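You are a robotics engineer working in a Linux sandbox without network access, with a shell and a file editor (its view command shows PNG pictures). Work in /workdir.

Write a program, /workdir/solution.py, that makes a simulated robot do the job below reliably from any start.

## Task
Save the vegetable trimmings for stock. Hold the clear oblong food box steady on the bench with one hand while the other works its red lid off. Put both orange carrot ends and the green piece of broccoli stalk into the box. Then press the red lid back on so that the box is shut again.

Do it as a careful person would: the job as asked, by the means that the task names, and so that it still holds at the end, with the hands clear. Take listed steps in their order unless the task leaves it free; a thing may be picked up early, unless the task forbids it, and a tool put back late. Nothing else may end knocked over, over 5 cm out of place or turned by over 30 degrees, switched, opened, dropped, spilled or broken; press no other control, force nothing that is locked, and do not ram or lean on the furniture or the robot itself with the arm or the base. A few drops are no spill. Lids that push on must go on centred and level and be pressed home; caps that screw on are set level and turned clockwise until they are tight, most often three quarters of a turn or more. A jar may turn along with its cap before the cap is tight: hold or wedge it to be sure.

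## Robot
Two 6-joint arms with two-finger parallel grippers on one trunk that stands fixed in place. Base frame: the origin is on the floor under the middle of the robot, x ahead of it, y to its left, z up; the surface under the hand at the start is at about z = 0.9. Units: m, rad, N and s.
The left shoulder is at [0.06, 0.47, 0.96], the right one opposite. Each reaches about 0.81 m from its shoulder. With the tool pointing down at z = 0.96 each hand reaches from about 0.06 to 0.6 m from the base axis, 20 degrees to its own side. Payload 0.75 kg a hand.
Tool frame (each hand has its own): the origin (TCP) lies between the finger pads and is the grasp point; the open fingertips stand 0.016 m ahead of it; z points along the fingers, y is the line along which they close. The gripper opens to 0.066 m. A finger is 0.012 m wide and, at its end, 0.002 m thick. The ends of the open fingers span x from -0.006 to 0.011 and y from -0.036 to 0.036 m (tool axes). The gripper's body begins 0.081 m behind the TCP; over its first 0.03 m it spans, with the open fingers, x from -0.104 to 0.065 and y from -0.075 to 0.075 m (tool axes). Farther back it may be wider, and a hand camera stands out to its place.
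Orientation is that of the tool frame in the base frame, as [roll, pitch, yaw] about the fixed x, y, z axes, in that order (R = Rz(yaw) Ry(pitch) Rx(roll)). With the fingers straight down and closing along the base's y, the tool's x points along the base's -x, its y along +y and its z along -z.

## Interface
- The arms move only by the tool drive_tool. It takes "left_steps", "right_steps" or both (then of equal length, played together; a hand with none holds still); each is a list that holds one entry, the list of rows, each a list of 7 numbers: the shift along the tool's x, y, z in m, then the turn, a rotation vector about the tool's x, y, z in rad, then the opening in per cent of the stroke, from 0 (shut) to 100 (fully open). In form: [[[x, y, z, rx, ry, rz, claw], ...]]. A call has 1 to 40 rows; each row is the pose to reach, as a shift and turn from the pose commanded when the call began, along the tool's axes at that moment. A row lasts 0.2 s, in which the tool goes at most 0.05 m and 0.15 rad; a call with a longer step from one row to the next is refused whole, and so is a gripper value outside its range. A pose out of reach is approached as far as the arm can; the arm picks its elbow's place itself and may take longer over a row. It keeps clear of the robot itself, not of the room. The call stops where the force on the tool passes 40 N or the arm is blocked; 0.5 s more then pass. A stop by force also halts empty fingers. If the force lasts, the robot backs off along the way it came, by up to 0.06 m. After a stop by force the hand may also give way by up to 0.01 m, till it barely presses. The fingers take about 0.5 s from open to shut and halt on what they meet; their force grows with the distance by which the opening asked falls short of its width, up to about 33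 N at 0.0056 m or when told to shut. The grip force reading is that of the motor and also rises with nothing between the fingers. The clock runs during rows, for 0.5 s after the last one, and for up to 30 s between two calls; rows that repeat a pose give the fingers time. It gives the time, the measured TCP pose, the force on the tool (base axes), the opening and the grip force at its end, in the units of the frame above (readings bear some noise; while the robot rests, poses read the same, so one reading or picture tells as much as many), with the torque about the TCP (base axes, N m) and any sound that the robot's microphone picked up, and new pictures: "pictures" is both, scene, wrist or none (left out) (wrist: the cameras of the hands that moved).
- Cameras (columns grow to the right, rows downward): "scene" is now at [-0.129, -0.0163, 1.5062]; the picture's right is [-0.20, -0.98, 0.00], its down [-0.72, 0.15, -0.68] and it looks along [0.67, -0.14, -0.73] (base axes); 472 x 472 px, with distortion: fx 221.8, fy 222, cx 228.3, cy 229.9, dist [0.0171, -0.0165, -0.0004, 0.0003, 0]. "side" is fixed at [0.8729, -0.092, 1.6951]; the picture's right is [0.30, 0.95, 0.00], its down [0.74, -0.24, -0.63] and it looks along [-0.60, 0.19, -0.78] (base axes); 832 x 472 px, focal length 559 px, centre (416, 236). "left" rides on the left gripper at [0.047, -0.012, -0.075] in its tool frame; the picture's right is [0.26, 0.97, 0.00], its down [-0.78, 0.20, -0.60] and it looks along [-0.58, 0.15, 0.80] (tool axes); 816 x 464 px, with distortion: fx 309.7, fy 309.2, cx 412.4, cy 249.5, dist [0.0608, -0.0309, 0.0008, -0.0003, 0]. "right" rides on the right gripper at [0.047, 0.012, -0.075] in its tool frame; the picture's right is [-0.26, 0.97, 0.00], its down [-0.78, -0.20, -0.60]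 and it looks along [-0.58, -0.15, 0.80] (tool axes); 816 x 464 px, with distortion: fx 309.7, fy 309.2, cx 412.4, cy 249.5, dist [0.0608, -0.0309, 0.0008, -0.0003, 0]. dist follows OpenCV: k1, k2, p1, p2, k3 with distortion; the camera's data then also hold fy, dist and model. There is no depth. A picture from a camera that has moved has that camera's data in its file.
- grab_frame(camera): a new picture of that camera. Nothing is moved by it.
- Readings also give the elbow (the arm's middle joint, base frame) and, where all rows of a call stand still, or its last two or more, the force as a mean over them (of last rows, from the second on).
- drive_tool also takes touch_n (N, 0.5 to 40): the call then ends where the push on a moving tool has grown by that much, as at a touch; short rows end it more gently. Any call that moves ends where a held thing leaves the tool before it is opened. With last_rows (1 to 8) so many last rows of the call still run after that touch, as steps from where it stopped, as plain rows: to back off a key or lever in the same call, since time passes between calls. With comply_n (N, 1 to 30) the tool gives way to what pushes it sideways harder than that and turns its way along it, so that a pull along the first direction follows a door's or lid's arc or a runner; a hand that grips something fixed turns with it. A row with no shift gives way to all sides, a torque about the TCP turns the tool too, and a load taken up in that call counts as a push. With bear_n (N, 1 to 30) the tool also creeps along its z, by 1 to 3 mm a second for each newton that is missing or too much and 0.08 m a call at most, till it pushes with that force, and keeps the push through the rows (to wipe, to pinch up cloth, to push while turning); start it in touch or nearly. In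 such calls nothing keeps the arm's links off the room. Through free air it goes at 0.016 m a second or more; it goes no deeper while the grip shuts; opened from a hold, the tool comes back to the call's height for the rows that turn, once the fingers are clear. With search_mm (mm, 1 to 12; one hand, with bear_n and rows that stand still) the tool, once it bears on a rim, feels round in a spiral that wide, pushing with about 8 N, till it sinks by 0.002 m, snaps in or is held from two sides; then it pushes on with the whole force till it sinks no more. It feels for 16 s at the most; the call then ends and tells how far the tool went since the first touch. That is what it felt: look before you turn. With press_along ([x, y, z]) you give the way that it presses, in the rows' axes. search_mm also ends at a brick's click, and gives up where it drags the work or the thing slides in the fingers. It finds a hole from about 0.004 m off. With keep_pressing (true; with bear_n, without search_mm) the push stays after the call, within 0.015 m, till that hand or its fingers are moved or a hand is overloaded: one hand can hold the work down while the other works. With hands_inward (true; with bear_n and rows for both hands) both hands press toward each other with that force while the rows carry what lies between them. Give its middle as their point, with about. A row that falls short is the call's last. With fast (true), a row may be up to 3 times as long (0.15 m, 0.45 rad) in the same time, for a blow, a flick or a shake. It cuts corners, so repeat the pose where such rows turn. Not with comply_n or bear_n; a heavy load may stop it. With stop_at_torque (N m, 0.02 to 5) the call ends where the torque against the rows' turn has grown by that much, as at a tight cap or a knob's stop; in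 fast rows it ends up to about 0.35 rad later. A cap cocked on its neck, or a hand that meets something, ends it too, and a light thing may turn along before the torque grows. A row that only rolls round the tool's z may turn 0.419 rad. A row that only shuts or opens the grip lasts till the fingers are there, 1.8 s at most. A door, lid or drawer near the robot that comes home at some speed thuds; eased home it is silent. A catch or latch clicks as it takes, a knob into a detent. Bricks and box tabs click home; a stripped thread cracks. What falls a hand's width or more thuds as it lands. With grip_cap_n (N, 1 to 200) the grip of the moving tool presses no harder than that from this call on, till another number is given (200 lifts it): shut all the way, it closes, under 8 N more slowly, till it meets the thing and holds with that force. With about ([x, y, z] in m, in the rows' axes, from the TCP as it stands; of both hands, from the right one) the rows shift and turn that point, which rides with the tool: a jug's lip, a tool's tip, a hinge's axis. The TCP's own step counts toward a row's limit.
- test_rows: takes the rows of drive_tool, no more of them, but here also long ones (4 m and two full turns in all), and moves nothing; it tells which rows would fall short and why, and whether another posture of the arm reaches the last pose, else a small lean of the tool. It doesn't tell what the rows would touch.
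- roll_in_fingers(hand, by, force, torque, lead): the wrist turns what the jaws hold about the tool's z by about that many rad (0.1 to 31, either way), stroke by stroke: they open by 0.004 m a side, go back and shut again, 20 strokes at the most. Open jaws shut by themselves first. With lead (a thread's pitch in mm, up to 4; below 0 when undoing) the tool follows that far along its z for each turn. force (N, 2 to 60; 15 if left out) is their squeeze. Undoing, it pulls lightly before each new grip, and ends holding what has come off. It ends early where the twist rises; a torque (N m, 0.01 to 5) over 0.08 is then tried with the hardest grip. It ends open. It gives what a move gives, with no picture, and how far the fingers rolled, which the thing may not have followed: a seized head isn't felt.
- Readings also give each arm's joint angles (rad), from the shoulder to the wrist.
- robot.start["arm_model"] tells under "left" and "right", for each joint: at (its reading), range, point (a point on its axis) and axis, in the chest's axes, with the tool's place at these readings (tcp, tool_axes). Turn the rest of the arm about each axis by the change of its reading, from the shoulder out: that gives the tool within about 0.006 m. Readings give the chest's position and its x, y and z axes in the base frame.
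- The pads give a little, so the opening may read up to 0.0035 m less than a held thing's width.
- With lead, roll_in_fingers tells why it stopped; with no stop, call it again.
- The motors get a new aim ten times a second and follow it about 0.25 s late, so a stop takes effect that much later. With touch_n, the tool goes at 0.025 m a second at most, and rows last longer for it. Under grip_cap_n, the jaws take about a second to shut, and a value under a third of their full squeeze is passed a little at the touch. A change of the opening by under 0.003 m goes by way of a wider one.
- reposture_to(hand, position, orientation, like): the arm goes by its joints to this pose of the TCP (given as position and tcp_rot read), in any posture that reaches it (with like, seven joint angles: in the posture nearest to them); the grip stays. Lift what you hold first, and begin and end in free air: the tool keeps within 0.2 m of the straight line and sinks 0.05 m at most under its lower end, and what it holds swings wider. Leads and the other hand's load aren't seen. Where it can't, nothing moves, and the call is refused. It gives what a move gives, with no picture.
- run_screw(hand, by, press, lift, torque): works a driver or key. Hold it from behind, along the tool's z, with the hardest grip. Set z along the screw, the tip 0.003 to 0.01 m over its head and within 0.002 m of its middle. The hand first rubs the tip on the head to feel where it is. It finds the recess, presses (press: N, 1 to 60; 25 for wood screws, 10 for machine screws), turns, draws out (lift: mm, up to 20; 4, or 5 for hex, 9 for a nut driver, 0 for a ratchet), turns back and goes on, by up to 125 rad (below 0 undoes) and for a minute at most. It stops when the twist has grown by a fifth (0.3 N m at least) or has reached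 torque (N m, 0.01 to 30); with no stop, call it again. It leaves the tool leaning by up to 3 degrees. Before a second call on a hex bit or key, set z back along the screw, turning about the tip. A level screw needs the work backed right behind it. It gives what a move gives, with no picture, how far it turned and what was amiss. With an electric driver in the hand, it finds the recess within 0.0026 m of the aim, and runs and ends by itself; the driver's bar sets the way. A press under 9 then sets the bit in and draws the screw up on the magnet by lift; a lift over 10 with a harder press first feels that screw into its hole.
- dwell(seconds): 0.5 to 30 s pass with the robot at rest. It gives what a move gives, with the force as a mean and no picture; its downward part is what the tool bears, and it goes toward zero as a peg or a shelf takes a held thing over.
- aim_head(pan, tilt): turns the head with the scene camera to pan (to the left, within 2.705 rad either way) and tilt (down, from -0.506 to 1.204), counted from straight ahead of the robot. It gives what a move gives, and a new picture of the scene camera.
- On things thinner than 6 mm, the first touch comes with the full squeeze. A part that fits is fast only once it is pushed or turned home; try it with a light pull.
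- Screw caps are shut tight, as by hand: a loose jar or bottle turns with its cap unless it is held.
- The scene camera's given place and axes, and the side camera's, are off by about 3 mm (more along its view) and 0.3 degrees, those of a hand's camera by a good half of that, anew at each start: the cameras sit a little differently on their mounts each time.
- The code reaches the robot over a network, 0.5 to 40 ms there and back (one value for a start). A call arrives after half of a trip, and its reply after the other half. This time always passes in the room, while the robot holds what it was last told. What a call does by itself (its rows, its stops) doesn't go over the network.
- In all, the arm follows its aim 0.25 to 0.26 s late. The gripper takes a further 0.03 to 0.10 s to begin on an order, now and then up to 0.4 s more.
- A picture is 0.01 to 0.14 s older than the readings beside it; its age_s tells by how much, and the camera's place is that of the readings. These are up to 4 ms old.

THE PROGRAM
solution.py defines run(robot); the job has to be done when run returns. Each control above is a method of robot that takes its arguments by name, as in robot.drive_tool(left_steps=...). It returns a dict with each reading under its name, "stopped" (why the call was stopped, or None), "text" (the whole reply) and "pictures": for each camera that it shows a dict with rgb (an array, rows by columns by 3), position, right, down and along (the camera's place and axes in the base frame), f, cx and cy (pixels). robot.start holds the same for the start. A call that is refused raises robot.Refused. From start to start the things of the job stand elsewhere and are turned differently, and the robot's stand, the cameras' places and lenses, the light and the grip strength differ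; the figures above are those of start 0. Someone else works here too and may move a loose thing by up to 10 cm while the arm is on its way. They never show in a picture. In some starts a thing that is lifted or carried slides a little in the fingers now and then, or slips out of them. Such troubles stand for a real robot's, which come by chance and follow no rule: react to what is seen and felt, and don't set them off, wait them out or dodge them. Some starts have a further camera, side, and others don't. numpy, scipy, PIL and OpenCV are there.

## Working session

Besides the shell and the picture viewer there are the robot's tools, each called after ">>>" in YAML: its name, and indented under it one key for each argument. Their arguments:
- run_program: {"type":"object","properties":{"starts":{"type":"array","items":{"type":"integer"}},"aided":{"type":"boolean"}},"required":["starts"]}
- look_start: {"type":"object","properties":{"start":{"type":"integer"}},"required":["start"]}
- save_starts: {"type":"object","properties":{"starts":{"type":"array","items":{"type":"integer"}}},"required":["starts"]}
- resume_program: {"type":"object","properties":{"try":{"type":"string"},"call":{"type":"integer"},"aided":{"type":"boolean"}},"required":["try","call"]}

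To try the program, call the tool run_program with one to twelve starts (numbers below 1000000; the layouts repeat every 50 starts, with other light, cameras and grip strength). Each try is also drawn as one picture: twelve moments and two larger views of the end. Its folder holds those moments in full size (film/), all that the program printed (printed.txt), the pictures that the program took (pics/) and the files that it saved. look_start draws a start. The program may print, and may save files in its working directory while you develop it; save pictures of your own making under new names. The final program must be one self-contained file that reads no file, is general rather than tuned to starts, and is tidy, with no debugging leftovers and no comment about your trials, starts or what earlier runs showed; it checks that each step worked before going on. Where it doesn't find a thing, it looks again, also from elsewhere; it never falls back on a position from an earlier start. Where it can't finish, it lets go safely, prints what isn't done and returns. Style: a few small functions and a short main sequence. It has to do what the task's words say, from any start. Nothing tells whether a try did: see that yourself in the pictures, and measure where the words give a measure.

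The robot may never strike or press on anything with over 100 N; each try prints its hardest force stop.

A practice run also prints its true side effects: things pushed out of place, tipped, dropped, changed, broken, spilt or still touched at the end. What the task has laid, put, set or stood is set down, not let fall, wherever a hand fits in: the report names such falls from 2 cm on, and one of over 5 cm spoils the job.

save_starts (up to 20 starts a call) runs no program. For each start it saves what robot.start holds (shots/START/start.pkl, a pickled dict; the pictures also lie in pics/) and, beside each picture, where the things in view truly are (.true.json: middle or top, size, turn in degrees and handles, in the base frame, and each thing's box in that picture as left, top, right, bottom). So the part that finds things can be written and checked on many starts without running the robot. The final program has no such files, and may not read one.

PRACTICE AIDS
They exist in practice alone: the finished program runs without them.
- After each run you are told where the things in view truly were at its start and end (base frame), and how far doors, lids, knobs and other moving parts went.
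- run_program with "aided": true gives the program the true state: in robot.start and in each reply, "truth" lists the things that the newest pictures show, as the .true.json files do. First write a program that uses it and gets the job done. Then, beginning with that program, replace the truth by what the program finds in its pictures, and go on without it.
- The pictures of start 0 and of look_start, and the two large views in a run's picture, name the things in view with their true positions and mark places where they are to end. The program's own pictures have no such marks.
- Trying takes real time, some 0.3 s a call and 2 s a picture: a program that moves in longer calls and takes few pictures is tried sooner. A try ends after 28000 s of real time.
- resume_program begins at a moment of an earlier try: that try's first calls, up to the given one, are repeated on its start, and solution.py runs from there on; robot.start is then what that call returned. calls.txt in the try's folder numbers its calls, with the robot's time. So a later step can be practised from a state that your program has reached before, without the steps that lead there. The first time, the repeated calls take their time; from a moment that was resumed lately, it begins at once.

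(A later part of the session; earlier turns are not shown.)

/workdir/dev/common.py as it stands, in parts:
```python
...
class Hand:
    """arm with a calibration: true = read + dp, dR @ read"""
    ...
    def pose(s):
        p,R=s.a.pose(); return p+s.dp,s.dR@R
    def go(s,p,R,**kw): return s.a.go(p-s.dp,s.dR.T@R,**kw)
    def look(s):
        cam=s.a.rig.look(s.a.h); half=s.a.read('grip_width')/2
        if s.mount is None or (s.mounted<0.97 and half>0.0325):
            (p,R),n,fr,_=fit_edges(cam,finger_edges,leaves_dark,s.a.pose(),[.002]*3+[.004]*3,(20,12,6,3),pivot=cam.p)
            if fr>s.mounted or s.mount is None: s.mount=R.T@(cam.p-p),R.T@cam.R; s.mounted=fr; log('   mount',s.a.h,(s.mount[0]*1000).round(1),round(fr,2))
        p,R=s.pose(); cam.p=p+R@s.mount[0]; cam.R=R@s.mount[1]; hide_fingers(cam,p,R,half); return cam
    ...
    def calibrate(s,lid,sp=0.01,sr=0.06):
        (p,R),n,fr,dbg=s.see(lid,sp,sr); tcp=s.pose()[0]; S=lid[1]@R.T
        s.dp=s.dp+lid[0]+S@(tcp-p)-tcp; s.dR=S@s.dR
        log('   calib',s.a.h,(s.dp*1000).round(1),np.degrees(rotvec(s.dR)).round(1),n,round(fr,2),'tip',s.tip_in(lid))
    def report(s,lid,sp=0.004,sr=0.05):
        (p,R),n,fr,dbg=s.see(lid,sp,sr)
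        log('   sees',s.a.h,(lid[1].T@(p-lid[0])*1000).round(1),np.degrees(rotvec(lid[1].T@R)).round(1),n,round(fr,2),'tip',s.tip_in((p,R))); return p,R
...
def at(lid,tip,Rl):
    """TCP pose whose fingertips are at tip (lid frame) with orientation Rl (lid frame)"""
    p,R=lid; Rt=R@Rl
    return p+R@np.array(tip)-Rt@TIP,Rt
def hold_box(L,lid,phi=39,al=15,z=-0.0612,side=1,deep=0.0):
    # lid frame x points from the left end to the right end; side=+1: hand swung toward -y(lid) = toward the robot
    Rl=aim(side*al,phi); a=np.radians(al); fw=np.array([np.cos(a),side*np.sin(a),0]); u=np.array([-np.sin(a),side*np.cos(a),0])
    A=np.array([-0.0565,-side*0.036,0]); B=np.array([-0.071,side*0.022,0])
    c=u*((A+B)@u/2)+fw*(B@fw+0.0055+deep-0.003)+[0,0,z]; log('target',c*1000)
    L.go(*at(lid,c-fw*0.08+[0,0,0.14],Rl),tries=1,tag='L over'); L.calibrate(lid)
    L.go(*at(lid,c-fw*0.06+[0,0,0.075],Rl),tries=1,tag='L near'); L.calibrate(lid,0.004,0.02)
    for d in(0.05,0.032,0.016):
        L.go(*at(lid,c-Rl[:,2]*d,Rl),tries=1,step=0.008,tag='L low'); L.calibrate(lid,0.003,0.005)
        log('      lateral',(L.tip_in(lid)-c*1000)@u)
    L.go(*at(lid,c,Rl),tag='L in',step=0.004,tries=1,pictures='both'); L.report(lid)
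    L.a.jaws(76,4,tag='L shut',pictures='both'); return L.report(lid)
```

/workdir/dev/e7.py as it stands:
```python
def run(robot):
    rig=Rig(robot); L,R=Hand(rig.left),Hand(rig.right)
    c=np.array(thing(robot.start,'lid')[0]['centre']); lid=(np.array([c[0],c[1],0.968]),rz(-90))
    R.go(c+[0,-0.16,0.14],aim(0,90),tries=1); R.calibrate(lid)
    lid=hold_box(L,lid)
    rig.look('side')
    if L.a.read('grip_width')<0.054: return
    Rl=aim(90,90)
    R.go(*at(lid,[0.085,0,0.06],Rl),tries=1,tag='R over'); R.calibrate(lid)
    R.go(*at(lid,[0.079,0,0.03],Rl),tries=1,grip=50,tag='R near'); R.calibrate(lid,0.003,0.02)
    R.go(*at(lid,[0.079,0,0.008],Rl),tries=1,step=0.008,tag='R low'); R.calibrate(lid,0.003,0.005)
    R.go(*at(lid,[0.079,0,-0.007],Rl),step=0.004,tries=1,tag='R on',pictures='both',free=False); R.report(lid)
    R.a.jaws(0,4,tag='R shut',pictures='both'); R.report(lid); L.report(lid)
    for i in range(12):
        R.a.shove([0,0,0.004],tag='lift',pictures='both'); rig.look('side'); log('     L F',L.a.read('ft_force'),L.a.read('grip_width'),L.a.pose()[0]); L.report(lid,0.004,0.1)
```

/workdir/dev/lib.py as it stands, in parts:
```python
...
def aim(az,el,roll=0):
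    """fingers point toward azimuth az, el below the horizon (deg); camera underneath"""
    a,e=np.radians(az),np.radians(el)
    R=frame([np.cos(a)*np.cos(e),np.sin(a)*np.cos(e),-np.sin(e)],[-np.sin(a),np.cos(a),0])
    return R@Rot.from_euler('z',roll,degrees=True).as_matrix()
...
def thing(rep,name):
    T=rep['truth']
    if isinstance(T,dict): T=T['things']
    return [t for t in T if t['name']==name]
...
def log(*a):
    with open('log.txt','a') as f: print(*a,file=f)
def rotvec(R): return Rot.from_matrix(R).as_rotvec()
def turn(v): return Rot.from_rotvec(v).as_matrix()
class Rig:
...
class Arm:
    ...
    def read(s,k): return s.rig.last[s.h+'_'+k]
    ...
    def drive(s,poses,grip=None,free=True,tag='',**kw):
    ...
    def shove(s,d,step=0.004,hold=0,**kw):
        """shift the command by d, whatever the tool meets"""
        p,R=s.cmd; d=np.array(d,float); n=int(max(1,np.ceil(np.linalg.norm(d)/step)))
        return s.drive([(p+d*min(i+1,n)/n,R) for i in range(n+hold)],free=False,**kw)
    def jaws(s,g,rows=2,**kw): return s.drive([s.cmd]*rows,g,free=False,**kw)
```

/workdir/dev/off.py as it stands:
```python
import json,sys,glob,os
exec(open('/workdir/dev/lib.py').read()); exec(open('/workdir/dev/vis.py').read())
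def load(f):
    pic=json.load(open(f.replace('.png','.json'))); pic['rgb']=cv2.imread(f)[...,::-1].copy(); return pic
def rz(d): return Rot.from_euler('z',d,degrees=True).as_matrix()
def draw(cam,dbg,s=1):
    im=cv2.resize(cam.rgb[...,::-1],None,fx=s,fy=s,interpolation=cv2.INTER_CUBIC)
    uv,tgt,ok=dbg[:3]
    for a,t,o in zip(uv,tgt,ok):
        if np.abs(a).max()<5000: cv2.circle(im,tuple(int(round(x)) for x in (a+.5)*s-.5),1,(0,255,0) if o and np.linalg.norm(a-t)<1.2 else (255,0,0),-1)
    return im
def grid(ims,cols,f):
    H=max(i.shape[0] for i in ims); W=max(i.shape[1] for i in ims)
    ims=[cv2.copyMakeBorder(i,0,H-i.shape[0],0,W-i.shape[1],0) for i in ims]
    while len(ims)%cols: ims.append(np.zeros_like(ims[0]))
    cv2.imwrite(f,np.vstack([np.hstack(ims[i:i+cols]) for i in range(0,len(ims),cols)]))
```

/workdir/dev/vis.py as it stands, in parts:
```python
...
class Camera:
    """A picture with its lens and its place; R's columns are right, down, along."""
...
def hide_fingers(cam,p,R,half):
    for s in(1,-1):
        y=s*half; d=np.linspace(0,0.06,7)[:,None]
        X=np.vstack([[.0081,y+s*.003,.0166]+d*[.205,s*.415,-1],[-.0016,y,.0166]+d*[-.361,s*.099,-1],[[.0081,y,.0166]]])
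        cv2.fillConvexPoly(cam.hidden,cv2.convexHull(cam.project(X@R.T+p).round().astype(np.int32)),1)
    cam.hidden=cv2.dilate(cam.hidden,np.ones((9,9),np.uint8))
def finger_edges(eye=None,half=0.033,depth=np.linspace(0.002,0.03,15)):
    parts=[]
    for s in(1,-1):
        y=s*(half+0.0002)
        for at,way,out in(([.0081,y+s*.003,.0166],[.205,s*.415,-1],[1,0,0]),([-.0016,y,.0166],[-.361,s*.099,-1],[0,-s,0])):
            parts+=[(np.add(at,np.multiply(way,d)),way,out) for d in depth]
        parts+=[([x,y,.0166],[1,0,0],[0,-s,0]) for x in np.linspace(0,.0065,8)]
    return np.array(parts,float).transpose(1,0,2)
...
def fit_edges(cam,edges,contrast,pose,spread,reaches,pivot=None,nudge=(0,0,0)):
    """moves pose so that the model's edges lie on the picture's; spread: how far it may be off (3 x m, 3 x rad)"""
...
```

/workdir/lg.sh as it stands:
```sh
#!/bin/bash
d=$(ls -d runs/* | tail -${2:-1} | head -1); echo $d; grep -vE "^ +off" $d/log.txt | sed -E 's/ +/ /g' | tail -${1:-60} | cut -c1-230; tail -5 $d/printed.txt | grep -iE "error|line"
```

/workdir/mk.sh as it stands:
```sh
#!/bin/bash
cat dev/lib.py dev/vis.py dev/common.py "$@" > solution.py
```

```bash
cd /workdir; cat > t10.py <<'E'
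exec(open('dev/off.py').read())
mp=np.array([49.3,-12.8,-75.7])/1000
st=pickle.load(open('shots/0/start.pkl','rb')); h='left'
c=Camera(st['pictures'][h]); R=Rot.from_euler('xyz',st[h+'_tcp_rot']).as_matrix(); mR=R.T@c.R
ims=[]
W={14:.066,16:.0619,18:.06,20:.0562,22:.0521,25:.0492,27:.0458,29:.0451,32:.0451,34:.0442,36:.0442}
C={14:(.367,-.163,-89),16:(.367,-.166,-89),18:(.367,-.168,-89),20:(.366,-.170,-90),22:(.366,-.172,-90),25:(.367,-.173,-89),27:(.367,-.175,-90),29:(.366,-.176,-90),32:(.366,-.176,-90),34:(.366,-.175,-90),36:(.368,-.176,-89)}
for k,w in W.items():
    f='runs/007_start0/pics/%03d_left.png'%k
    cam=Camera(load(f)); R=cam.R@mR.T; p=cam.p-R@mp; hide_fingers(cam,p,R,w/2)
    _,n1,fr1,_=fit_edges(Camera(load(f)),lambda e:finger_edges(e,w/2),leaves_dark,(p,R),[.0001]*3+[.0001]*3,(3,),pivot=cam.p)
    S=turn(np.radians([1.1,-.2,-2.7])).T; guess=(p+S@(np.array([*C[k][:2],.968])-p-np.array([-2,-1,-2])/1000),S@rz(C[k][2]))
    (pl,Rl),n,fr,dbg=max((fit_edges(cam,lid_edges,leaves_red,guess,[.005]*3+[.02]*3,(12,8,5,3,3),pivot=p,nudge=d*s*.004) for d in np.eye(3) for s in(1,-1)),key=lambda x:x[1])
    tips=[(Rl.T@(p+R@[x,s*w/2,.0166]-pl)*1000).round(1) for x,s in((-.0016,1),(-.0016,-1),(.0081,1))]
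    print(k,w,round(fr1,2),n,round(fr,2),*tips,np.degrees(rotvec(Rl.T@R)).round(1))
    ims.append(draw(cam,dbg,1)[100:,180:620])
grid(ims,4,'v/a.png')
E
python3 t10.py
```

```text
14 0.066 0.76 45 0.98 [-58.2  32.8 -46.4] [-58.8 -33.2 -45.9] [-63.5  32.8 -54.6] [  0.2 122.5  -0.8]
16 0.0619 0.8 41 0.93 [-60.2  31.2 -45.7] [-61.  -30.7 -45.2] [-65.4  31.2 -53.9] [  0.4 122.5  -0.9]
18 0.06 0.83 43 0.96 [-62.3  29.9 -45.5] [-62.8 -30.1 -44.9] [-67.5  29.9 -53.7] [  0.1 122.3  -0.8]
20 0.0562 0.86 40 0.95 [-64.   27.9 -44.4] [-63.6 -28.3 -44.2] [-69.1  27.8 -52.7] [ -0.5 122.1  -0.1]
22 0.0521 0.88 39 0.95 [-66.4  26.2 -45.9] [-65.9 -25.9 -45.5] [-71.6  26.1 -54.1] [ -0.8 122.6  -0.2]
25 0.0492 0.96 37 1.03 [-67.4  24.6 -45.7] [-67.9 -24.6 -45.5] [-72.6  24.6 -53.9] [  0.4 122.4  -0.6]
27 0.0458 0.95 30 0.94 [-69.   23.8 -45.7] [-68.7 -22.  -45.2] [-74.2  23.7 -53.9] [ -0.7 122.5  -0.4]
29 0.0451 0.91 29 0.94 [-68.9  23.4 -45.6] [-68.9 -21.7 -45.2] [-74.1  23.3 -53.8] [ -0.4 122.1  -0.4]
32 0.0451 0.92 29 0.94 [-68.9  23.5 -45.6] [-68.8 -21.6 -45.2] [-74.1  23.4 -53.8] [ -0.4 122.1  -0.4]
34 0.0442 0.88 28 0.93 [-68.5  23.3 -45.6] [-68.3 -20.9 -45.1] [-73.6  23.2 -53.8] [ -0.6 122.2  -0.5]
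36 0.0442 0.93 0 0.0 [-67.1  23.2 -35.7] [-67.4 -20.9 -34.2] [-72.6  23.  -43.7] [ -0.7 124.6  -2.4]
```

View /workdir/v/a.png

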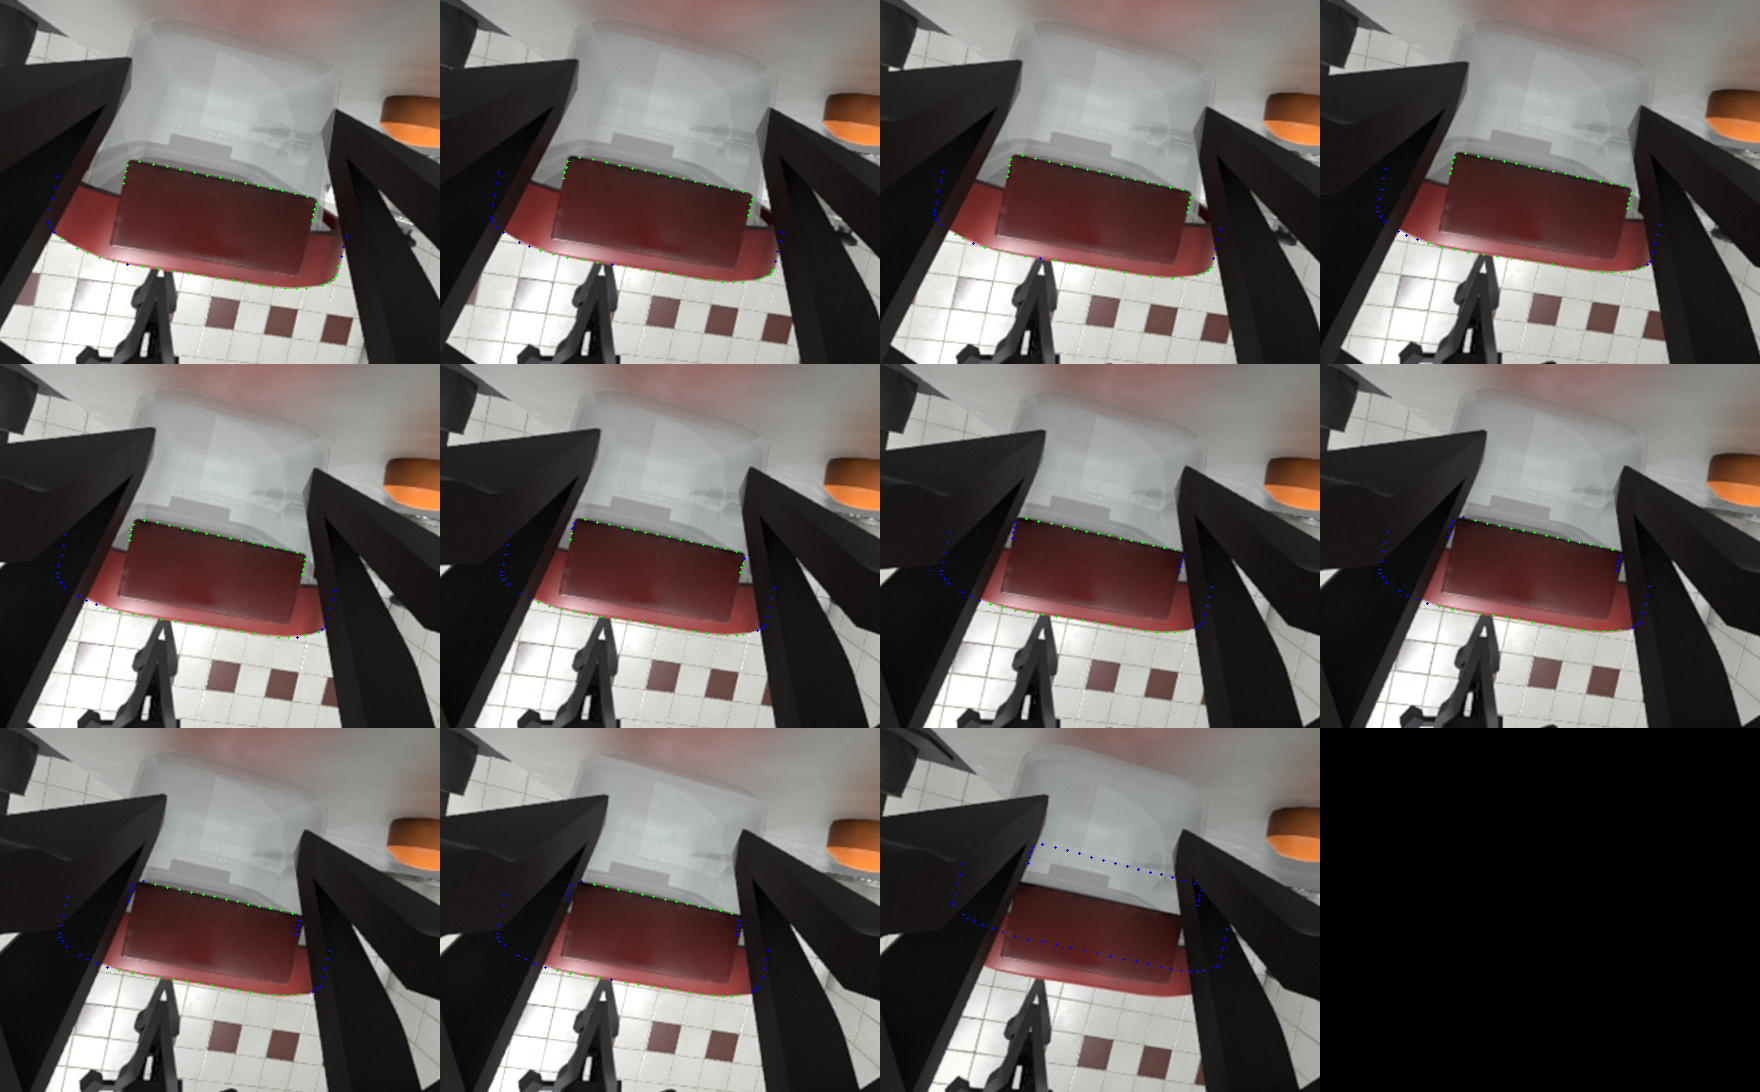

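```bash
cd /workdir; python3 - <<'E'
s=open('dev/common.py').read()
s=s.replace("A=np.array([-0.0565,-side*0.036,0]); B=np.array([-0.071,side*0.022,0])","A=np.array([-0.0545,-side*0.036,0]); B=np.array([-0.071,side*0.0195,0])")
s=s.replace("phi=39,al=15","phi=35,al=23").replace("0.0055+deep","0.0065+deep")
s=s.replace("    L.a.jaws(76,4,tag='L shut',pictures='both'); return L.report(lid)\n","""    for cap in(2,5,10,20,40):
        L.a.jaws(78,8,tag='L shut %d'%cap,pictures='wrist',grip_cap_n=cap); lid=L.report(lid)
        if L.a.read('grip_width')<0.054: break
    return lid
""")
open('dev/common.py','w').write(s)
E
./mk.sh dev/e7.py
```

```text
(no output)
```

>>> run_program:
  starts: [0]
  aided: true

```text
start 0: the program ran to its end; ended at 25 s after 25 calls; force stops 0; side effects: none; picture: runs/010_start0/film.png
truly, at the start (base frame, m): food box middle [0.36, -0.142, 0.93], turned -90.0 degrees; carrot end middle [0.446, -0.118, 0.908], turned -151.0 degrees; broccoli stalk middle [0.321, 0.084, 0.909], turned -32.0 degrees; carrot end middle [0.54, -0.091, 0.908], turned 0.0 degrees; lid middle [0.36, -0.142, 0.959], turned -90.0 degrees; worn scouring pad middle [0.6, 0.5, 0.905]; sponge middle [0.585, 0.298, 0.916]; coffee mug middle [0.58, -0.431, 0.947], turned 110.0 degrees
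truly, at the end (base frame, m): food box middle [0.375, -0.161, 0.93], turned -94.0 degrees; carrot end middle [0.446, -0.118, 0.908], turned -151.0 degrees; broccoli stalk middle [0.321, 0.084, 0.909], turned -32.0 degrees; carrot end middle [0.54, -0.091, 0.908], turned 0.0 degrees; lid middle [0.375, -0.161, 0.959], turned -94.0 degrees; coffee mug middle [0.58, -0.431, 0.947], turned 110.0 degrees; dirty plate middle [0.675, 0.078, 0.912], turned -90.0 degrees; saucepan lid middle [0.732, -0.452, 1.015], turned 115.0 degrees; saucepan middle [0.697, -0.377, 0.949], turned 115.0 degrees; left cupboard door middle [0.309, -0.179, 0.513], turned to 0.0 degrees (shut 0.0, open 95.0); kitchen timer middle [0.77, -0.142, 0.917], turned -90.0 degrees; dial middle [0.77, -0.142, 0.948], turned to 0.0 degrees (shut 0.0, open 355.0); plastic tumbler middle [0.765, -0.262, 0.946], turned -90.0 degrees; top drawer middle [0.443, 0.312, 0.741], slid to 0.0 (shut 0.0, open 0.42); sponge middle [0.585, 0.298, 0.916]
truly, parts that move: top drawer slides from 0 (shut) to 420 (open) mm: 0 at the start, 0 to 0 on the way, 0 at the end; dial turns from 0 (shut) to 355 (open) degrees: 0 at the start, 0 to 0 on the way, 0 at the end; left cupboard door turns from 0 (shut) to 95 (open) degrees: 0 at the start, 0 to 0 on the way, 0 at the end
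```

```bash
cd /workdir; ./lg.sh 80
```

```text
runs/010_start0
[1] right t=1.6 p=[ 0.3599 -0.3021 1.0978] cmd-p=[ 2.3 -0.2 -5.8] F=[1.0, 0.2, 6.9] w=0.066 gf=0.1 
 mount right [ 48.1 13. -77.3] 1.0
 calib right [ 1.3 -10.4 2.4] [-2.2 -1.2 0.3] 40 0.63 tip [171.2 -1.7 115.6]
target [-56.5379 -5.6131 -61.2 ]
[3] L over left t=6.0 p=[0.3164 0.0007 1.0472] cmd-p=[ 2.5 -4.8 6.4] F=[-6.8, 10.5, -2.4] w=0.066 gf=0.2 
 mount left [ 49.4 -13. -75.6] 0.96
 calib left [-0.1 3.1 -2.8] [ 1.7 -0.2 -1.6] 128 0.95 tip [-135.6 -39.5 63.6]
[5] L near left t=7.4 p=[ 0.3295 -0.0232 0.9979] cmd-p=[-0.1 -0.9 -0.3] F=[2.6, -1.2, 5.3] w=0.066 gf=0.0 
 calib left [-1.8 0.8 -2.8] [ 1.7 -0.1 -2.1] 113 0.95 tip [-108.7 -27.6 15. ]
[7] L low left t=9.5 p=[ 0.3356 -0.0359 0.9494] cmd-p=[ 2.8 -3.9 4.5] F=[-5.2, 10.8, 6.0] w=0.066 gf=0.1 
 mount left [ 49.3 -12.8 -75.7] 0.97
 calib left [-4.2 -1. -1.5] [ 1.6 -0.1 -2.2] 64 0.86 tip [-94.4 -23.9 -32.3]
 lateral -2.039260739845182
[9] L low left t=10.9 p=[ 0.3473 -0.0495 0.9382] cmd-p=[ 1.3 -3. 5.5] F=[-7.5, 8.6, 6.7] w=0.066 gf=0.0 
 calib left [-4.4 -1.6 -1. ] [ 1.6 -0.1 -2.2] 47 0.9 tip [-80. -12.5 -42.9]
 lateral 2.8279663392670926
[11] L low left t=11.9 p=[ 0.3483 -0.0617 0.9288] cmd-p=[ 0.3 -3.1 5.6] F=[-4.5, 10.2, 6.8] w=0.066 gf=0.0 
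 calib left [-4.3 -1.6 -1.5] [ 1.5 -0.1 -2.3] 46 0.85 tip [-67.9 -11.4 -52.8]
 lateral -0.8873249766554332
[13] L in left t=13.7 p=[ 0.3537 -0.0728 0.9203] cmd-p=[-0.4 -3.6 5.4] F=[-7.8, 10.0, 5.7] w=0.066 gf=0.0 food box [0.363, -0.144, 0.93] y-91.0 t0 | lid [0.363, -0.144, 0.959] y-91.0 t0
 sees left [ 1.8 2.3 -0.9] [-0.2 1.1 -0.7] 48 0.94 tip [-57.4 -8.7 -61.6]
[15] L shut 2 left t=16.2 p=[ 0.3543 -0.0736 0.9199] cmd-p=[-1. -2.8 5.8] F=[-7.2, 8.8, 6.0] w=0.0636 gf=2.0 food box [0.363, -0.144, 0.93] y-92.0 t0 | lid [0.363, -0.144, 0.959] y-92.0 t0
 sees left [ 2.3 3.5 -1.8] [-0.5 1.6 -1. ] 45 0.96 tip [-56.6 -9.5 -61.6]
[17] L shut 5 left t=18.5 p=[ 0.3544 -0.0739 0.9199] cmd-p=[-1.1 -2.5 5.8] F=[-5.8, 6.4, 4.1] w=0.0634 gf=5.5 food box [0.363, -0.145, 0.93] y-92.0 t0 | lid [0.363, -0.145, 0.959] y-92.0 t0
 sees left [ 0.2 -0.4 -0.3] [ 0.1 0.2 -0.3] 45 0.96 tip [-56.2 -9.4 -61.4]
[19] L shut 10 left t=20.8 p=[ 0.3544 -0.0742 0.9202] cmd-p=[-1.1 -2.2 5.5] F=[-3.7, 3.8, 4.4] w=0.0631 gf=9.2 food box [0.364, -0.145, 0.93] y-92.0 t0 | lid [0.364, -0.145, 0.96] y-92.0 t0
 sees left [0.5 0.3 0.2] [-0.1 0.1 0.1] 45 0.96 tip [-56.3 -9.4 -61.5]
[21] L shut 20 left t=23.2 p=[ 0.3545 -0.0741 0.92 ] cmd-p=[-1.2 -2.3 5.7] F=[-3.7, 3.7, 1.9] w=0.0626 gf=18.3 food box [0.364, -0.145, 0.93] y-92.0 t0 | lid [0.364, -0.145, 0.959] y-92.0 t0
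 sees left [-0.3 0.1 0.2] [ 0.2 -0.3 0.2] 45 0.98 tip [-56.4 -9.4 -61.6]
[23] L shut 40 left t=24.9 p=[ 0.3544 -0.0736 0.9193] cmd-p=[ 0.9 -1.9 12.8] F=[-2.0, 3.5, 0.6] w=0.0516 gf=0.1 stopped in row 6 (left hand): the held thing left the tool; the commanded pose is now the measured one food box [0.375
 sees left [-4.9 1.9 -1.8] [-0.2 -2.3 -0.2] 13 0.41 tip [-54.4 -11.4 -58.5]
```

```bash
cd /workdir; sed -i 's/for cap in(2,5,10,20,40)/for cap in(3,14)/' dev/common.py; ./mk.sh dev/e7.py
```

```text
(no output)
```

>>> run_program:
  starts: [0]
  aided: true

```text
start 0: the program ran to its end; ended at 37 s after 66 calls; force stops 0; side effects: food box was pushed out of place; food box/cap is still touched; picture: runs/011_start0/film.png
truly, at the start (base frame, m): food box middle [0.36, -0.142, 0.93], turned -90.0 degrees; carrot end middle [0.446, -0.118, 0.908], turned -151.0 degrees; broccoli stalk middle [0.321, 0.084, 0.909], turned -32.0 degrees; carrot end middle [0.54, -0.091, 0.908], turned 0.0 degrees; lid middle [0.36, -0.142, 0.959], turned -90.0 degrees; worn scouring pad middle [0.6, 0.5, 0.905]; sponge middle [0.585, 0.298, 0.916]; coffee mug middle [0.58, -0.431, 0.947], turned 110.0 degrees
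truly, at the end (base frame, m): food box middle [0.365, -0.153, 0.953], turned -92.0 degrees; carrot end middle [0.446, -0.118, 0.908], turned -151.0 degrees; broccoli stalk middle [0.321, 0.084, 0.909], turned -32.0 degrees; carrot end middle [0.54, -0.091, 0.908], turned 0.0 degrees; lid middle [0.365, -0.15, 0.982], turned -92.0 degrees; coffee mug middle [0.58, -0.431, 0.947], turned 110.0 degrees; dirty plate middle [0.675, 0.078, 0.912], turned -90.0 degrees; plastic tumbler middle [0.765, -0.262, 0.946], turned -90.0 degrees; saucepan middle [0.697, -0.377, 0.949], turned 115.0 degrees; dial middle [0.77, -0.142, 0.948], turned to 0.0 degrees (shut 0.0, open 355.0); left cupboard door middle [0.309, -0.179, 0.513], turned to 0.0 degrees (shut 0.0, open 95.0); kitchen timer middle [0.77, -0.142, 0.917], turned -90.0 degrees; saucepan lid middle [0.732, -0.452, 1.015], turned 115.0 degrees; top drawer middle [0.443, 0.312, 0.741], slid to 0.0 (shut 0.0, open 0.42); sponge middle [0.585, 0.298, 0.916]
truly, parts that move: top drawer slides from 0 (shut) to 420 (open) mm: 0 at the start, 0 to 0 on the way, 0 at the end; dial turns from 0 (shut) to 355 (open) degrees: 0 at the start, 0 to 0 on the way, 0 at the end; left cupboard door turns from 0 (shut) to 95 (open) degrees: 0 at the start, 0 to 0 on the way, 0 at the end
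```

```bash
cd /workdir; cat > lg.sh <<'E'
#!/bin/bash
d=$(ls -d runs/* | tail -${2:-1} | head -1); echo $d; grep -vE "^ +off" $d/log.txt | sed -E 's/ +/ /g; s/food box/B/; s/\[ /[/g' | tail -${1:-60} | cut -c1-${3:-230}; tail -5 $d/printed.txt | grep -iE "error|line"
E
./lg.sh 58
```

```text
runs/011_start0
 calib left [-4.6 -1.4 -1.3] [1.5 -0. -2.1] 50 0.91 tip [-80.4 -15.3 -44.8]
 lateral 0.4068452009959715
[11] L low left t=11.8 p=[0.3511 -0.0604 0.9297] cmd-p=[-1.2 -4.5 4.9] F=[-6.0, 9.7, 6.7] w=0.066 gf=0.0 
 calib left [-5.4 -0.6 -1.1] [1.4 -0.1 -2.1] 48 0.92 tip [-70.1 -9.6 -51.5]
 lateral 1.6291922422353582
[13] L in left t=13.4 p=[0.3543 -0.0731 0.919 ] cmd-p=[-0.3 -5.2 5.8] F=[-5.9, 10.5, 6.1] w=0.066 gf=0.0 B [0.364, -0.146, 0.93] y-91.0 t0 | lid [0.364, -0.146, 0.959] y-91.0 t0
 sees left [3.2 2.4 -1. ] [-0.2 1.4 -0.2] 55 0.98 tip [-59.2 -8.9 -62.8]
[15] L shut 3 left t=15.9 p=[0.3544 -0.0738 0.9194] cmd-p=[-0.4 -4.5 5.4] F=[-5.6, 6.7, 5.1] w=0.0612 gf=4.3 B [0.365, -0.147, 0.93] y-92.0 t0 | lid [0.365, -0.147, 0.959] y-92.0 t0
 sees left [3.5 3.3 -1.4] [-0.5 1.9 -0.9] 45 0.98 tip [-58.1 -10.1 -62.5]
[17] L shut 14 left t=18.1 p=[0.3545 -0.0741 0.9195] cmd-p=[-0.5 -4.2 5.3] F=[-6.4, 6.3, 5.2] w=0.0607 gf=11.6 B [0.365, -0.147, 0.93] y-92.0 t0 | lid [0.365, -0.147, 0.96] y-92.0 t0
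 sees left [0.3 0.2 -0.1] [-0.1 0.2 0. ] 44 0.96 tip [-57.9 -10.1 -62.5]
[20] R over right t=19.7 p=[0.3646 -0.2248 1.0355] cmd-p=[-0.9 3.1 -4.1] F=[1.8, 0.7, 6.0] w=0.066 gf=0.1 
 calib right [1.3 -1.5 -4.3] [-1.5 -1.5 1.4] 53 1.0 tip [77.8 -0.2 51.1]
[22] R near right t=20.6 p=[0.3649 -0.2231 1.015 ] cmd-p=[-0.8 0.2 -4.8] F=[1.3, -0.2, 6.1] w=0.0331 gf=0.0 
 calib right [1.3 -1. -5.1] [-1.2 -1.4 1.3] 35 0.83 tip [76.5 0.3 29.8]
[24] R low right t=21.9 p=[0.3637 -0.225 0.9932] cmd-p=[-0.4 0.3 -4.9] F=[2.3, 0.9, 5.7] w=0.0331 gf=0.1 
 calib right [1.4 -0.6 -5.6] [-1.2 -1.4 1.3] 29 0.76 tip [79. -0.5 7.5]
[26] R on right t=23.4 p=[0.3637 -0.2241 0.9813] cmd-p=[-0.1 -0.3 -7.4] F=[2.7, 0.9, 12.7] w=0.0326 gf=0.0 B [0.365, -0.147, 0.93] y-92.0 t0 | lid [0.365, -0.147, 0.959] y-92.0 t0
 sees right [0.3 0.6 -0.8] [0.3 -0.4 -0.2] 30 0.77 tip [78.1 -0.7 -4.2]
[28] R shut right t=25.3 p=[0.3659 -0.2274 0.9811] cmd-p=[-2.3 3. -7.2] F=[0.7, -2.2, 11.5] w=0.0108 gf=32.8 B [0.367, -0.15, 0.931] y-92.0 t0 | lid [0.367, -0.15, 0.96] y-92.0 t1
 sees right [2.3 2.4 0.4] [0.4 -0. -0.3] 28 0.76 tip [79.3 0. -4.9]
 sees left [2.5 2.3 -0.6] [0.1 0.8 -0.1] 43 0.98 tip [-59.7 -10.9 -63.2]
[31] lift right t=26.3 p=[0.3657 -0.2275 0.9812] cmd-p=[-2.1 3.1 -3.3] F=[-8.8, -9.8, -0.8] w=0.0108 gf=32.9 B [0.367, -0.15, 0.931] y-92.0 t0 | lid [0.367, -0.15, 0.96] y-92.0 t1
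 L F [-2.2, 4.9, 4.3] 0.0581 [0.356 -0.0741 0.9191]
 sees left [2.6 1.9 -1.2] [0. 1.2 -0.2] 40 0.91 tip [-59.2 -10.7 -62.9]
[34] lift right t=27.2 p=[0.365 -0.2276 0.9821] cmd-p=[-1.4 3.2 -0.2] F=[-10.4, -10.2, -7.2] w=0.0108 gf=33.1 B [0.367, -0.15, 0.931] y-92.0 t0 | lid [0.366, -0.15, 0.96] y-92.0 t0
 L F [-1.4, 3.2, 2.2] 0.0581 [0.3557 -0.0743 0.9192]
 sees left [2.5 1.3 -0.9] [0.3 1. -0.2] 40 0.91 tip [-59.2 -10.7 -62.9]
[37] lift right t=28.1 p=[0.3638 -0.2271 0.9855] cmd-p=[-0.2 2.7 0.4] F=[-11.0, -8.1, -6.7] w=0.0108 gf=32.7 B [0.366, -0.15, 0.933] y-92.0 t1 | lid [0.365, -0.15, 0.962] y-92.0 t1
 L F [-4.3, 4.1, 4.2] 0.0581 [0.3548 -0.075 0.9194]
 sees left [2.1 0.4 0.1] [0.2 0.1 -0.1] 43 0.98 tip [-59. -10.6 -62.7]
[40] lift right t=29.0 p=[0.3634 -0.2262 0.9887] cmd-p=[0.2 1.8 1.2] F=[-9.5, -7.6, -7.4] w=0.0108 gf=33.0 B [0.365, -0.15, 0.934] y-92.0 t2 | lid [0.365, -0.149, 0.963] y-92.0 t2
 L F [-2.9, 4.5, 4.7] 0.0581 [0.3544 -0.0754 0.9195]
 sees left [1.1 -0.9 0.7] [0.8 -0.7 -0.2] 41 0.95 tip [-58.4 -10.3 -62.3]
[43] lift right t=29.9 p=[0.3631 -0.2257 0.991 ] cmd-p=[0.5 1.3 2.9] F=[-8.0, -6.2, -9.3] w=0.0108 gf=33.2 B [0.365, -0.15, 0.935] y-92.0 t3 | lid [0.364, -0.149, 0.964] y-92.0 t3
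 L F [-3.1, 3.4, 3.9] 0.0578 [0.3537 -0.0757 0.9194]
 sees left [0.6 -2.3 0.5] [1.2 -0.9 -0.4] 38 0.9 tip [-57.8 -10.3 -61.9]
[46] lift right t=31.3 p=[0.3629 -0.2256 0.9946] cmd-p=[0.7 1.2 3.3] F=[-6.9, -6.0, -8.1] w=0.0108 gf=32.7 B [0.365, -0.151, 0.937] y-92.0 t5 | lid [0.364, -0.149, 0.966] y-92.0 t5
 L F [-2.8, 4.4, 4.4] 0.0569 [0.3535 -0.0759 0.9195]
 sees left [0.3 -2.2 0.8] [0.8 -1.2 -0.3] 36 0.9 tip [-57.7 -10.1 -61.9]
[49] lift right t=32.7 p=[0.3638 -0.2263 0.9976] cmd-p=[-0.4 0.8 2.8] F=[-3.3, -0.5, -0.9] w=0.0108 gf=32.3 stopped in row 1 (left hand): the held thing left the tool; the commanded pose is now the measured one B [0.366, -0.152, 0
 L F [-1.7, 2.1, 1.3] 0.0552 [0.3536 -0.0758 0.9193]
 sees left [0.7 -1.5 0.7] [1.1 -0.6 -0.8] 38 0.97 tip [-57.4 -11.5 -62.5]
[52] lift right t=33.6 p=[0.3633 -0.2284 0.9979] cmd-p=[0.1 2.9 6.5] F=[-5.4, -5.5, -7.3] w=0.0108 gf=32.9 B [0.366, -0.155, 0.939] y-93.0 t5 | lid [0.365, -0.152, 0.968] y-93.0 t5
 L F [0.2, -1.5, 0.0] 0.0521 [0.354 -0.0766 0.9204]
 sees left [2.6 -3.6 -1.9] [1.4 0.4 -1.9] 32 0.91 tip [-57.3 -10.3 -59.7]
[55] lift right t=34.5 p=[0.3631 -0.2283 1.0013] cmd-p=[0.3 2.8 7.1] F=[-5.7, -5.0, -7.9] w=0.0108 gf=32.8 B [0.365, -0.155, 0.942] y-93.0 t6 | lid [0.365, -0.152, 0.971] y-93.0 t6
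 L F [3.5, -2.7, -0.9] 0.0521 [0.3539 -0.0766 0.9204]
 sees left [1.9 -3.5 -0.1] [0.9 0.9 -1.4] 35 0.95 tip [-56.1 -9.5 -62. ]
[58] lift right t=35.5 p=[0.3636 -0.2276 1.0058] cmd-p=[-0.2 2.1 6.6] F=[-6.3, -5.9, -7.4] w=0.0108 gf=33.3 B [0.366, -0.154, 0.947] y-93.0 t5 | lid [0.366, -0.151, 0.976] y-93.0 t5
 L F [2.9, -2.5, -2.8] 0.0521 [0.3538 -0.0766 0.9203]
 sees left [0.4 -3. 2.9] [1. 1.7 -1.1] 31 0.82 tip [-53.7 -9.9 -65.9]
[61] lift right t=36.3 p=[0.3638 -0.2262 1.0102] cmd-p=[-0.4 0.7 6.2] F=[-6.4, -6.1, -8.7] w=0.0108 gf=32.8 B [0.366, -0.152, 0.951] y-92.0 t5 | lid [0.366, -0.15, 0.98] y-92.0 t5
 L F [1.6, -3.1, -0.5] 0.0521 [0.3538 -0.0765 0.9201]
 sees left [0. 0. 0.] [0. 0. 0.] 0 0.0 tip [-55.4 -10.7 -61.7]
[64] lift right t=37.2 p=[0.3631 -0.2265 1.0116] cmd-p=[0.3 1. 8.8] F=[-6.0, -3.4, -8.9] w=0.0108 gf=32.8 B [0.365, -0.153, 0.952] y-92.0 t6 | lid [0.365, -0.15, 0.981] y-92.0 t6
 L F [1.7, -2.8, -0.7] 0.0521 [0.3537 -0.0764 0.92 ]
 sees left [0. 0. 0.] [0. 0. 0.] 0 0.0 tip [-55.5 -10.8 -61.8]
```

```bash
cd /workdir
cat > dev/e8.py <<'E'
def run(robot):
    rig=Rig(robot); L,R=Hand(rig.left),Hand(rig.right)
    c=np.array(thing(robot.start,'lid')[0]['centre']); lid=(np.array([c[0],c[1],0.968]),rz(-90))
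    Rl=aim(180,45); c=np.array([0.0835,0,-0.0285])
    R.go(*at(lid,c+[0.06,0,0.12],Rl),tries=1,tag='R over'); R.calibrate(lid)
    R.go(*at(lid,c+[0.05,0,0.06],Rl),tries=1,tag='R near'); R.calibrate(lid,0.004,0.02)
    for d in(0.04,0.018):
        R.go(*at(lid,c-Rl[:,2]*d,Rl),tries=1,step=0.008,tag='R low'); R.calibrate(lid,0.003,0.005)
    R.go(*at(lid,c,Rl),step=0.004,tries=1,tag='R on',pictures='both'); R.report(lid)
    for cap in(3,6,12,40):
        R.a.jaws(55,8,tag='R shut %d'%cap,pictures='wrist',grip_cap_n=cap); lid=R.report(lid)
    for i in range(8):
        R.a.shove([0,0,0.005],tag='lift',pictures='both'); rig.look('side'); lid=R.report(lid,0.004,0.1)
E
./mk.sh dev/e8.py
```

```text
(no output)
```

>>> run_program:
  starts: [0]
  aided: true

```text
start 0: the program ran to its end; ended at 30 s after 42 calls; force stops 0; side effects: food box was pushed out of place; food box/cap is still touched; picture: runs/012_start0/film.png
truly, at the start (base frame, m): food box middle [0.36, -0.142, 0.93], turned -90.0 degrees; carrot end middle [0.446, -0.118, 0.908], turned -151.0 degrees; broccoli stalk middle [0.321, 0.084, 0.909], turned -32.0 degrees; carrot end middle [0.54, -0.091, 0.908], turned 0.0 degrees; lid middle [0.36, -0.142, 0.959], turned -90.0 degrees; worn scouring pad middle [0.6, 0.5, 0.905]; sponge middle [0.585, 0.298, 0.916]; coffee mug middle [0.58, -0.431, 0.947], turned 110.0 degrees
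truly, at the end (base frame, m): food box middle [0.36, -0.144, 0.953], turned -91.0 degrees; carrot end middle [0.446, -0.118, 0.908], turned -151.0 degrees; broccoli stalk middle [0.321, 0.084, 0.909], turned -32.0 degrees; carrot end middle [0.54, -0.091, 0.908], turned 0.0 degrees; lid middle [0.361, -0.143, 0.983], turned -91.0 degrees; coffee mug middle [0.58, -0.431, 0.947], turned 110.0 degrees; worn scouring pad middle [0.6, 0.5, 0.905]; plastic tumbler middle [0.765, -0.262, 0.946], turned -90.0 degrees; saucepan middle [0.697, -0.377, 0.949], turned 115.0 degrees; sponge middle [0.585, 0.298, 0.916]; dial middle [0.77, -0.142, 0.948], turned to 0.0 degrees (shut 0.0, open 355.0); kitchen timer middle [0.77, -0.142, 0.917], turned -90.0 degrees; saucepan lid middle [0.732, -0.452, 1.015], turned 115.0 degrees; dirty plate middle [0.675, 0.078, 0.912], turned -90.0 degrees
truly, parts that move: dial turns from 0 (shut) to 355 (open) degrees: 0 at the start, 0 to 0 on the way, 0 at the end; left cupboard door turns from 0 (shut) to 95 (open) degrees: 0 at the start, 0 to 0 on the way, 0 at the end
```

```bash
cd /workdir; ./lg.sh 58
```

```text
runs/012_start0
[1] R over right t=4.2 p=[0.3602 -0.2955 1.0713] cmd-p=[2.4 0.4 -0.7] F=[-11.3, -0.5, -5.1] w=0.066 gf=0.1 
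 mount right [48. 12.8 -77.4] 0.87
 calib right [-3.2 -1.9 -4.7] [-2.6 0.1 1.5] 122 0.9 tip [146.6 -3.4 84.2]
[3] R near right t=5.3 p=[0.3644 -0.2844 1.0207] cmd-p=[-1.3 2.8 -6.8] F=[2.0, -1.7, 5.7] w=0.066 gf=0.1 
 calib right [-4.6 -0.7 -5.2] [-2.4 0.1 1.9] 96 0.72 tip [133.6 -0.2 33.5]
[5] R low right t=7.2 p=[0.3631 -0.2615 0.9856] cmd-p=[-0.8 1.2 -5.6] F=[1.5, -1.9, 6.1] w=0.066 gf=0.2 
 calib right [-5.5 -0.2 -5. ] [-2.4 0.1 2. ] 77 0.64 tip [110.2 -2.5 -1.4]
[7] R low right t=8.5 p=[0.365 -0.2476 0.9719] cmd-p=[-0.6 1.1 -6.4] F=[1.3, -0.5, 6.8] w=0.066 gf=0.0 
 calib right [-5.8 0.6 -5.4] [-2.4 0.1 2.1] 57 0.5 tip [95.5 -0.7 -15.4]
[9] R on right t=10.3 p=[0.365 -0.2354 0.9567] cmd-p=[-0.1 0.8 -4.4] F=[-5.3, -2.2, 2.7] w=0.066 gf=0.1 B [0.36, -0.142, 0.93] y-90.0 t0 | lid [0.36, -0.142, 0.959] y-90.0 t0
 sees right [-0.6 1. -3.9] [0.1 -2.9 -0.6] 69 0.62 tip [82.5 -1. -31. ]
[11] R shut 3 right t=13.8 p=[0.3643 -0.2342 0.9566] cmd-p=[0.6 -0.4 -4.3] F=[-4.0, -1.0, 4.3] w=0.0497 gf=4.3 B [0.36, -0.142, 0.93] y-91.0 t0 | lid [0.36, -0.142, 0.959] y-91.0 t0
 sees right [-0.2 0.8 -2.9] [-0.3 -2.4 -0.3] 42 0.57 tip [81.1 -1.8 -31.3]
[13] R shut 6 right t=16.1 p=[0.3644 -0.2341 0.9566] cmd-p=[0.5 -0.5 -4.3] F=[-4.0, -1.0, 4.0] w=0.0497 gf=4.0 B [0.36, -0.142, 0.93] y-91.0 t0 | lid [0.36, -0.142, 0.959] y-91.0 t0
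 sees right [-2.5 1.3 -0.7] [1. -0. -1.] 25 0.86 tip [83.6 -2.1 -30.6]
[15] R shut 12 right t=18.4 p=[0.3644 -0.2342 0.9566] cmd-p=[0.5 -0.4 -4.3] F=[-7.9, -2.7, 1.0] w=0.0492 gf=11.9 B [0.36, -0.142, 0.93] y-91.0 t0 | lid [0.36, -0.142, 0.959] y-91.0 t0
 sees right [0.6 1.5 -0.3] [0.4 -0.4 -1. ] 80 0.98 tip [82.9 -2.3 -30.8]
[17] R shut 40 right t=20.7 p=[0.3645 -0.2342 0.9566] cmd-p=[0.4 -0.4 -4.3] F=[-6.9, -2.3, 1.6] w=0.0487 gf=31.4 B [0.36, -0.142, 0.93] y-91.0 t0 | lid [0.36, -0.142, 0.959] y-91.0 t0
 sees right [-1. 1.6 -0.3] [-0. 0. -1.] 27 0.96 tip [84. -2.4 -30.5]
[19] lift right t=21.8 p=[0.3644 -0.2346 0.9575] cmd-p=[0.5 -0. -0.2] F=[-7.9, -1.1, -2.3] w=0.0487 gf=31.5 B [0.359, -0.142, 0.931] y-91.0 t1 | lid [0.36, -0.142, 0.96] y-91.0 t1
 sees right [0.9 3.9 0.6] [-0.5 -0.2 -2.4] 81 0.95 tip [83.7 -2.8 -30.6]
[22] lift right t=22.9 p=[0.364 -0.2349 0.9581] cmd-p=[0.9 0.3 4.2] F=[-2.8, 0.5, -4.7] w=0.0487 gf=31.6 B [0.359, -0.143, 0.931] y-91.0 t1 | lid [0.359, -0.143, 0.96] y-91.0 t1
 sees right [0.4 1.4 0. ] [-0.4 -0.3 -0.9] 82 0.96 tip [83.6 -3.1 -30.6]
[25] lift right t=24.0 p=[0.363 -0.2349 0.9584] cmd-p=[1.9 0.3 8.9] F=[-2.1, 1.1, -7.6] w=0.0487 gf=31.6 B [0.358, -0.143, 0.932] y-91.0 t2 | lid [0.359, -0.143, 0.961] y-91.0 t2
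 sees right [0.3 0.4 0.2] [-0.4 -0.1 -0.3] 81 0.95 tip [83.5 -4.1 -30.7]
[28] lift right t=25.1 p=[0.3623 -0.2357 0.9609] cmd-p=[2.6 1.1 11.4] F=[0.7, 2.2, -11.5] w=0.0487 gf=31.2 B [0.357, -0.144, 0.934] y-91.0 t2 | lid [0.358, -0.144, 0.963] y-91.0 t2
 sees right [-0.2 0.6 2.1] [-0.6 0. -0.3] 82 0.95 tip [84.8 -4.6 -30.3]
[31] lift right t=26.2 p=[0.3627 -0.2355 0.9657] cmd-p=[2.2 0.9 11.6] F=[0.8, 1.9, -11.0] w=0.0487 gf=31.6 B [0.357, -0.144, 0.938] y-91.0 t2 | lid [0.358, -0.143, 0.967] y-91.0 t2
 sees right [0.3 -0.6 4.5] [0.1 -0.3 0.3] 82 0.95 tip [84.3 -4.3 -30.4]
[34] lift right t=27.4 p=[0.3636 -0.2355 0.9706] cmd-p=[1.3 0.9 11.7] F=[0.2, 0.0, -10.5] w=0.0487 gf=31.7 B [0.359, -0.144, 0.943] y-91.0 t2 | lid [0.36, -0.143, 0.972] y-91.0 t2
 sees right [0.1 -0.1 4.9] [-0. 0. 0.] 82 0.96 tip [84.4 -3.3 -30.4]
[37] lift right t=28.5 p=[0.3649 -0.2352 0.9759] cmd-p=[0. 0.6 11.4] F=[1.7, 0.6, -10.2] w=0.0487 gf=31.7 B [0.36, -0.144, 0.948] y-91.0 t2 | lid [0.361, -0.143, 0.977] y-91.0 t2
 sees right [0. 0.6 5.3] [0. -0. -0.4] 82 1.0 tip [84.3 -2.1 -30.4]
[40] lift right t=29.6 p=[0.3644 -0.2351 0.9817] cmd-p=[0.5 0.5 10.6] F=[0.9, 1.5, -11.3] w=0.0487 gf=31.7 B [0.36, -0.144, 0.953] y-91.0 t2 | lid [0.361, -0.143, 0.983] y-91.0 t2
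 sees right [0.1 0. 5.8] [-0. 0. -0.] 82 0.98 tip [84.5 -2.6 -30.3]
```

```bash
cd /workdir
cat >> dev/common.py <<'E'
def grip_tab(R,lid,pitch=45,c=(0.0835,0,-0.0295)):
    Rl=aim(180,pitch); c=np.array(c)
    R.go(*at(lid,c+[0.06,0,0.12],Rl),tries=1,tag='R over'); R.calibrate(lid)
    R.go(*at(lid,c+[0.05,0,0.06],Rl),tries=1,tag='R near'); R.calibrate(lid,0.004,0.02)
    for d in(0.04,0.018):
        R.go(*at(lid,c-Rl[:,2]*d,Rl),tries=1,step=0.008,tag='R low'); R.calibrate(lid,0.003,0.005)
    R.go(*at(lid,c,Rl),step=0.004,tries=1,tag='R on'); R.report(lid)
    R.a.jaws(55,6,tag='R shut',grip_cap_n=5); R.a.jaws(0,3,tag='R shut',grip_cap_n=200,pictures='both'); return R.report(lid)
def popped(rig): return 'pop' in rig.last['text']
def twist(H,point,w,n=2,**kw):
    p,R=H.a.cmd; point=point-H.dp
    return H.a.drive([(point+turn(w*(i+1)/n)@(p-point),turn(w*(i+1)/n)@R) for i in range(n)],free=False,**kw)
E
cat > dev/e9.py <<'E'
def run(robot):
    rig=Rig(robot); L,R=Hand(rig.left),Hand(rig.right)
    c=np.array(thing(robot.start,'lid')[0]['centre']); lid=(np.array([c[0],c[1],0.968]),rz(-90))
    R.go(c+[0,-0.16,0.14],aim(0,90),tries=1)
    lid=hold_box(L,lid)
    if L.a.read('grip_width')<0.054: return
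    grip_tab(R,lid); L.report(lid)
    pivot=lid[0]+lid[1]@[0,0.035,-0.066]
    for i in range(10):
        twist(R,pivot,-lid[1][:,0]*np.radians(2),tag='roll',pictures='both'); log('     M',R.a.read('moment'),'L',L.a.read('ft_force'),L.a.read('grip_width'),L.a.read('grip_force'),L.a.pose()[0],np.degrees(rotvec(R.a.cmd[1]@R.a.pose()[1].T)).round(1))
        pop=popped(rig); L.report(lid,0.004,0.1)
        if pop: break
    rig.look('side')
E
./mk.sh dev/e9.py
```

```text
(no output)
```

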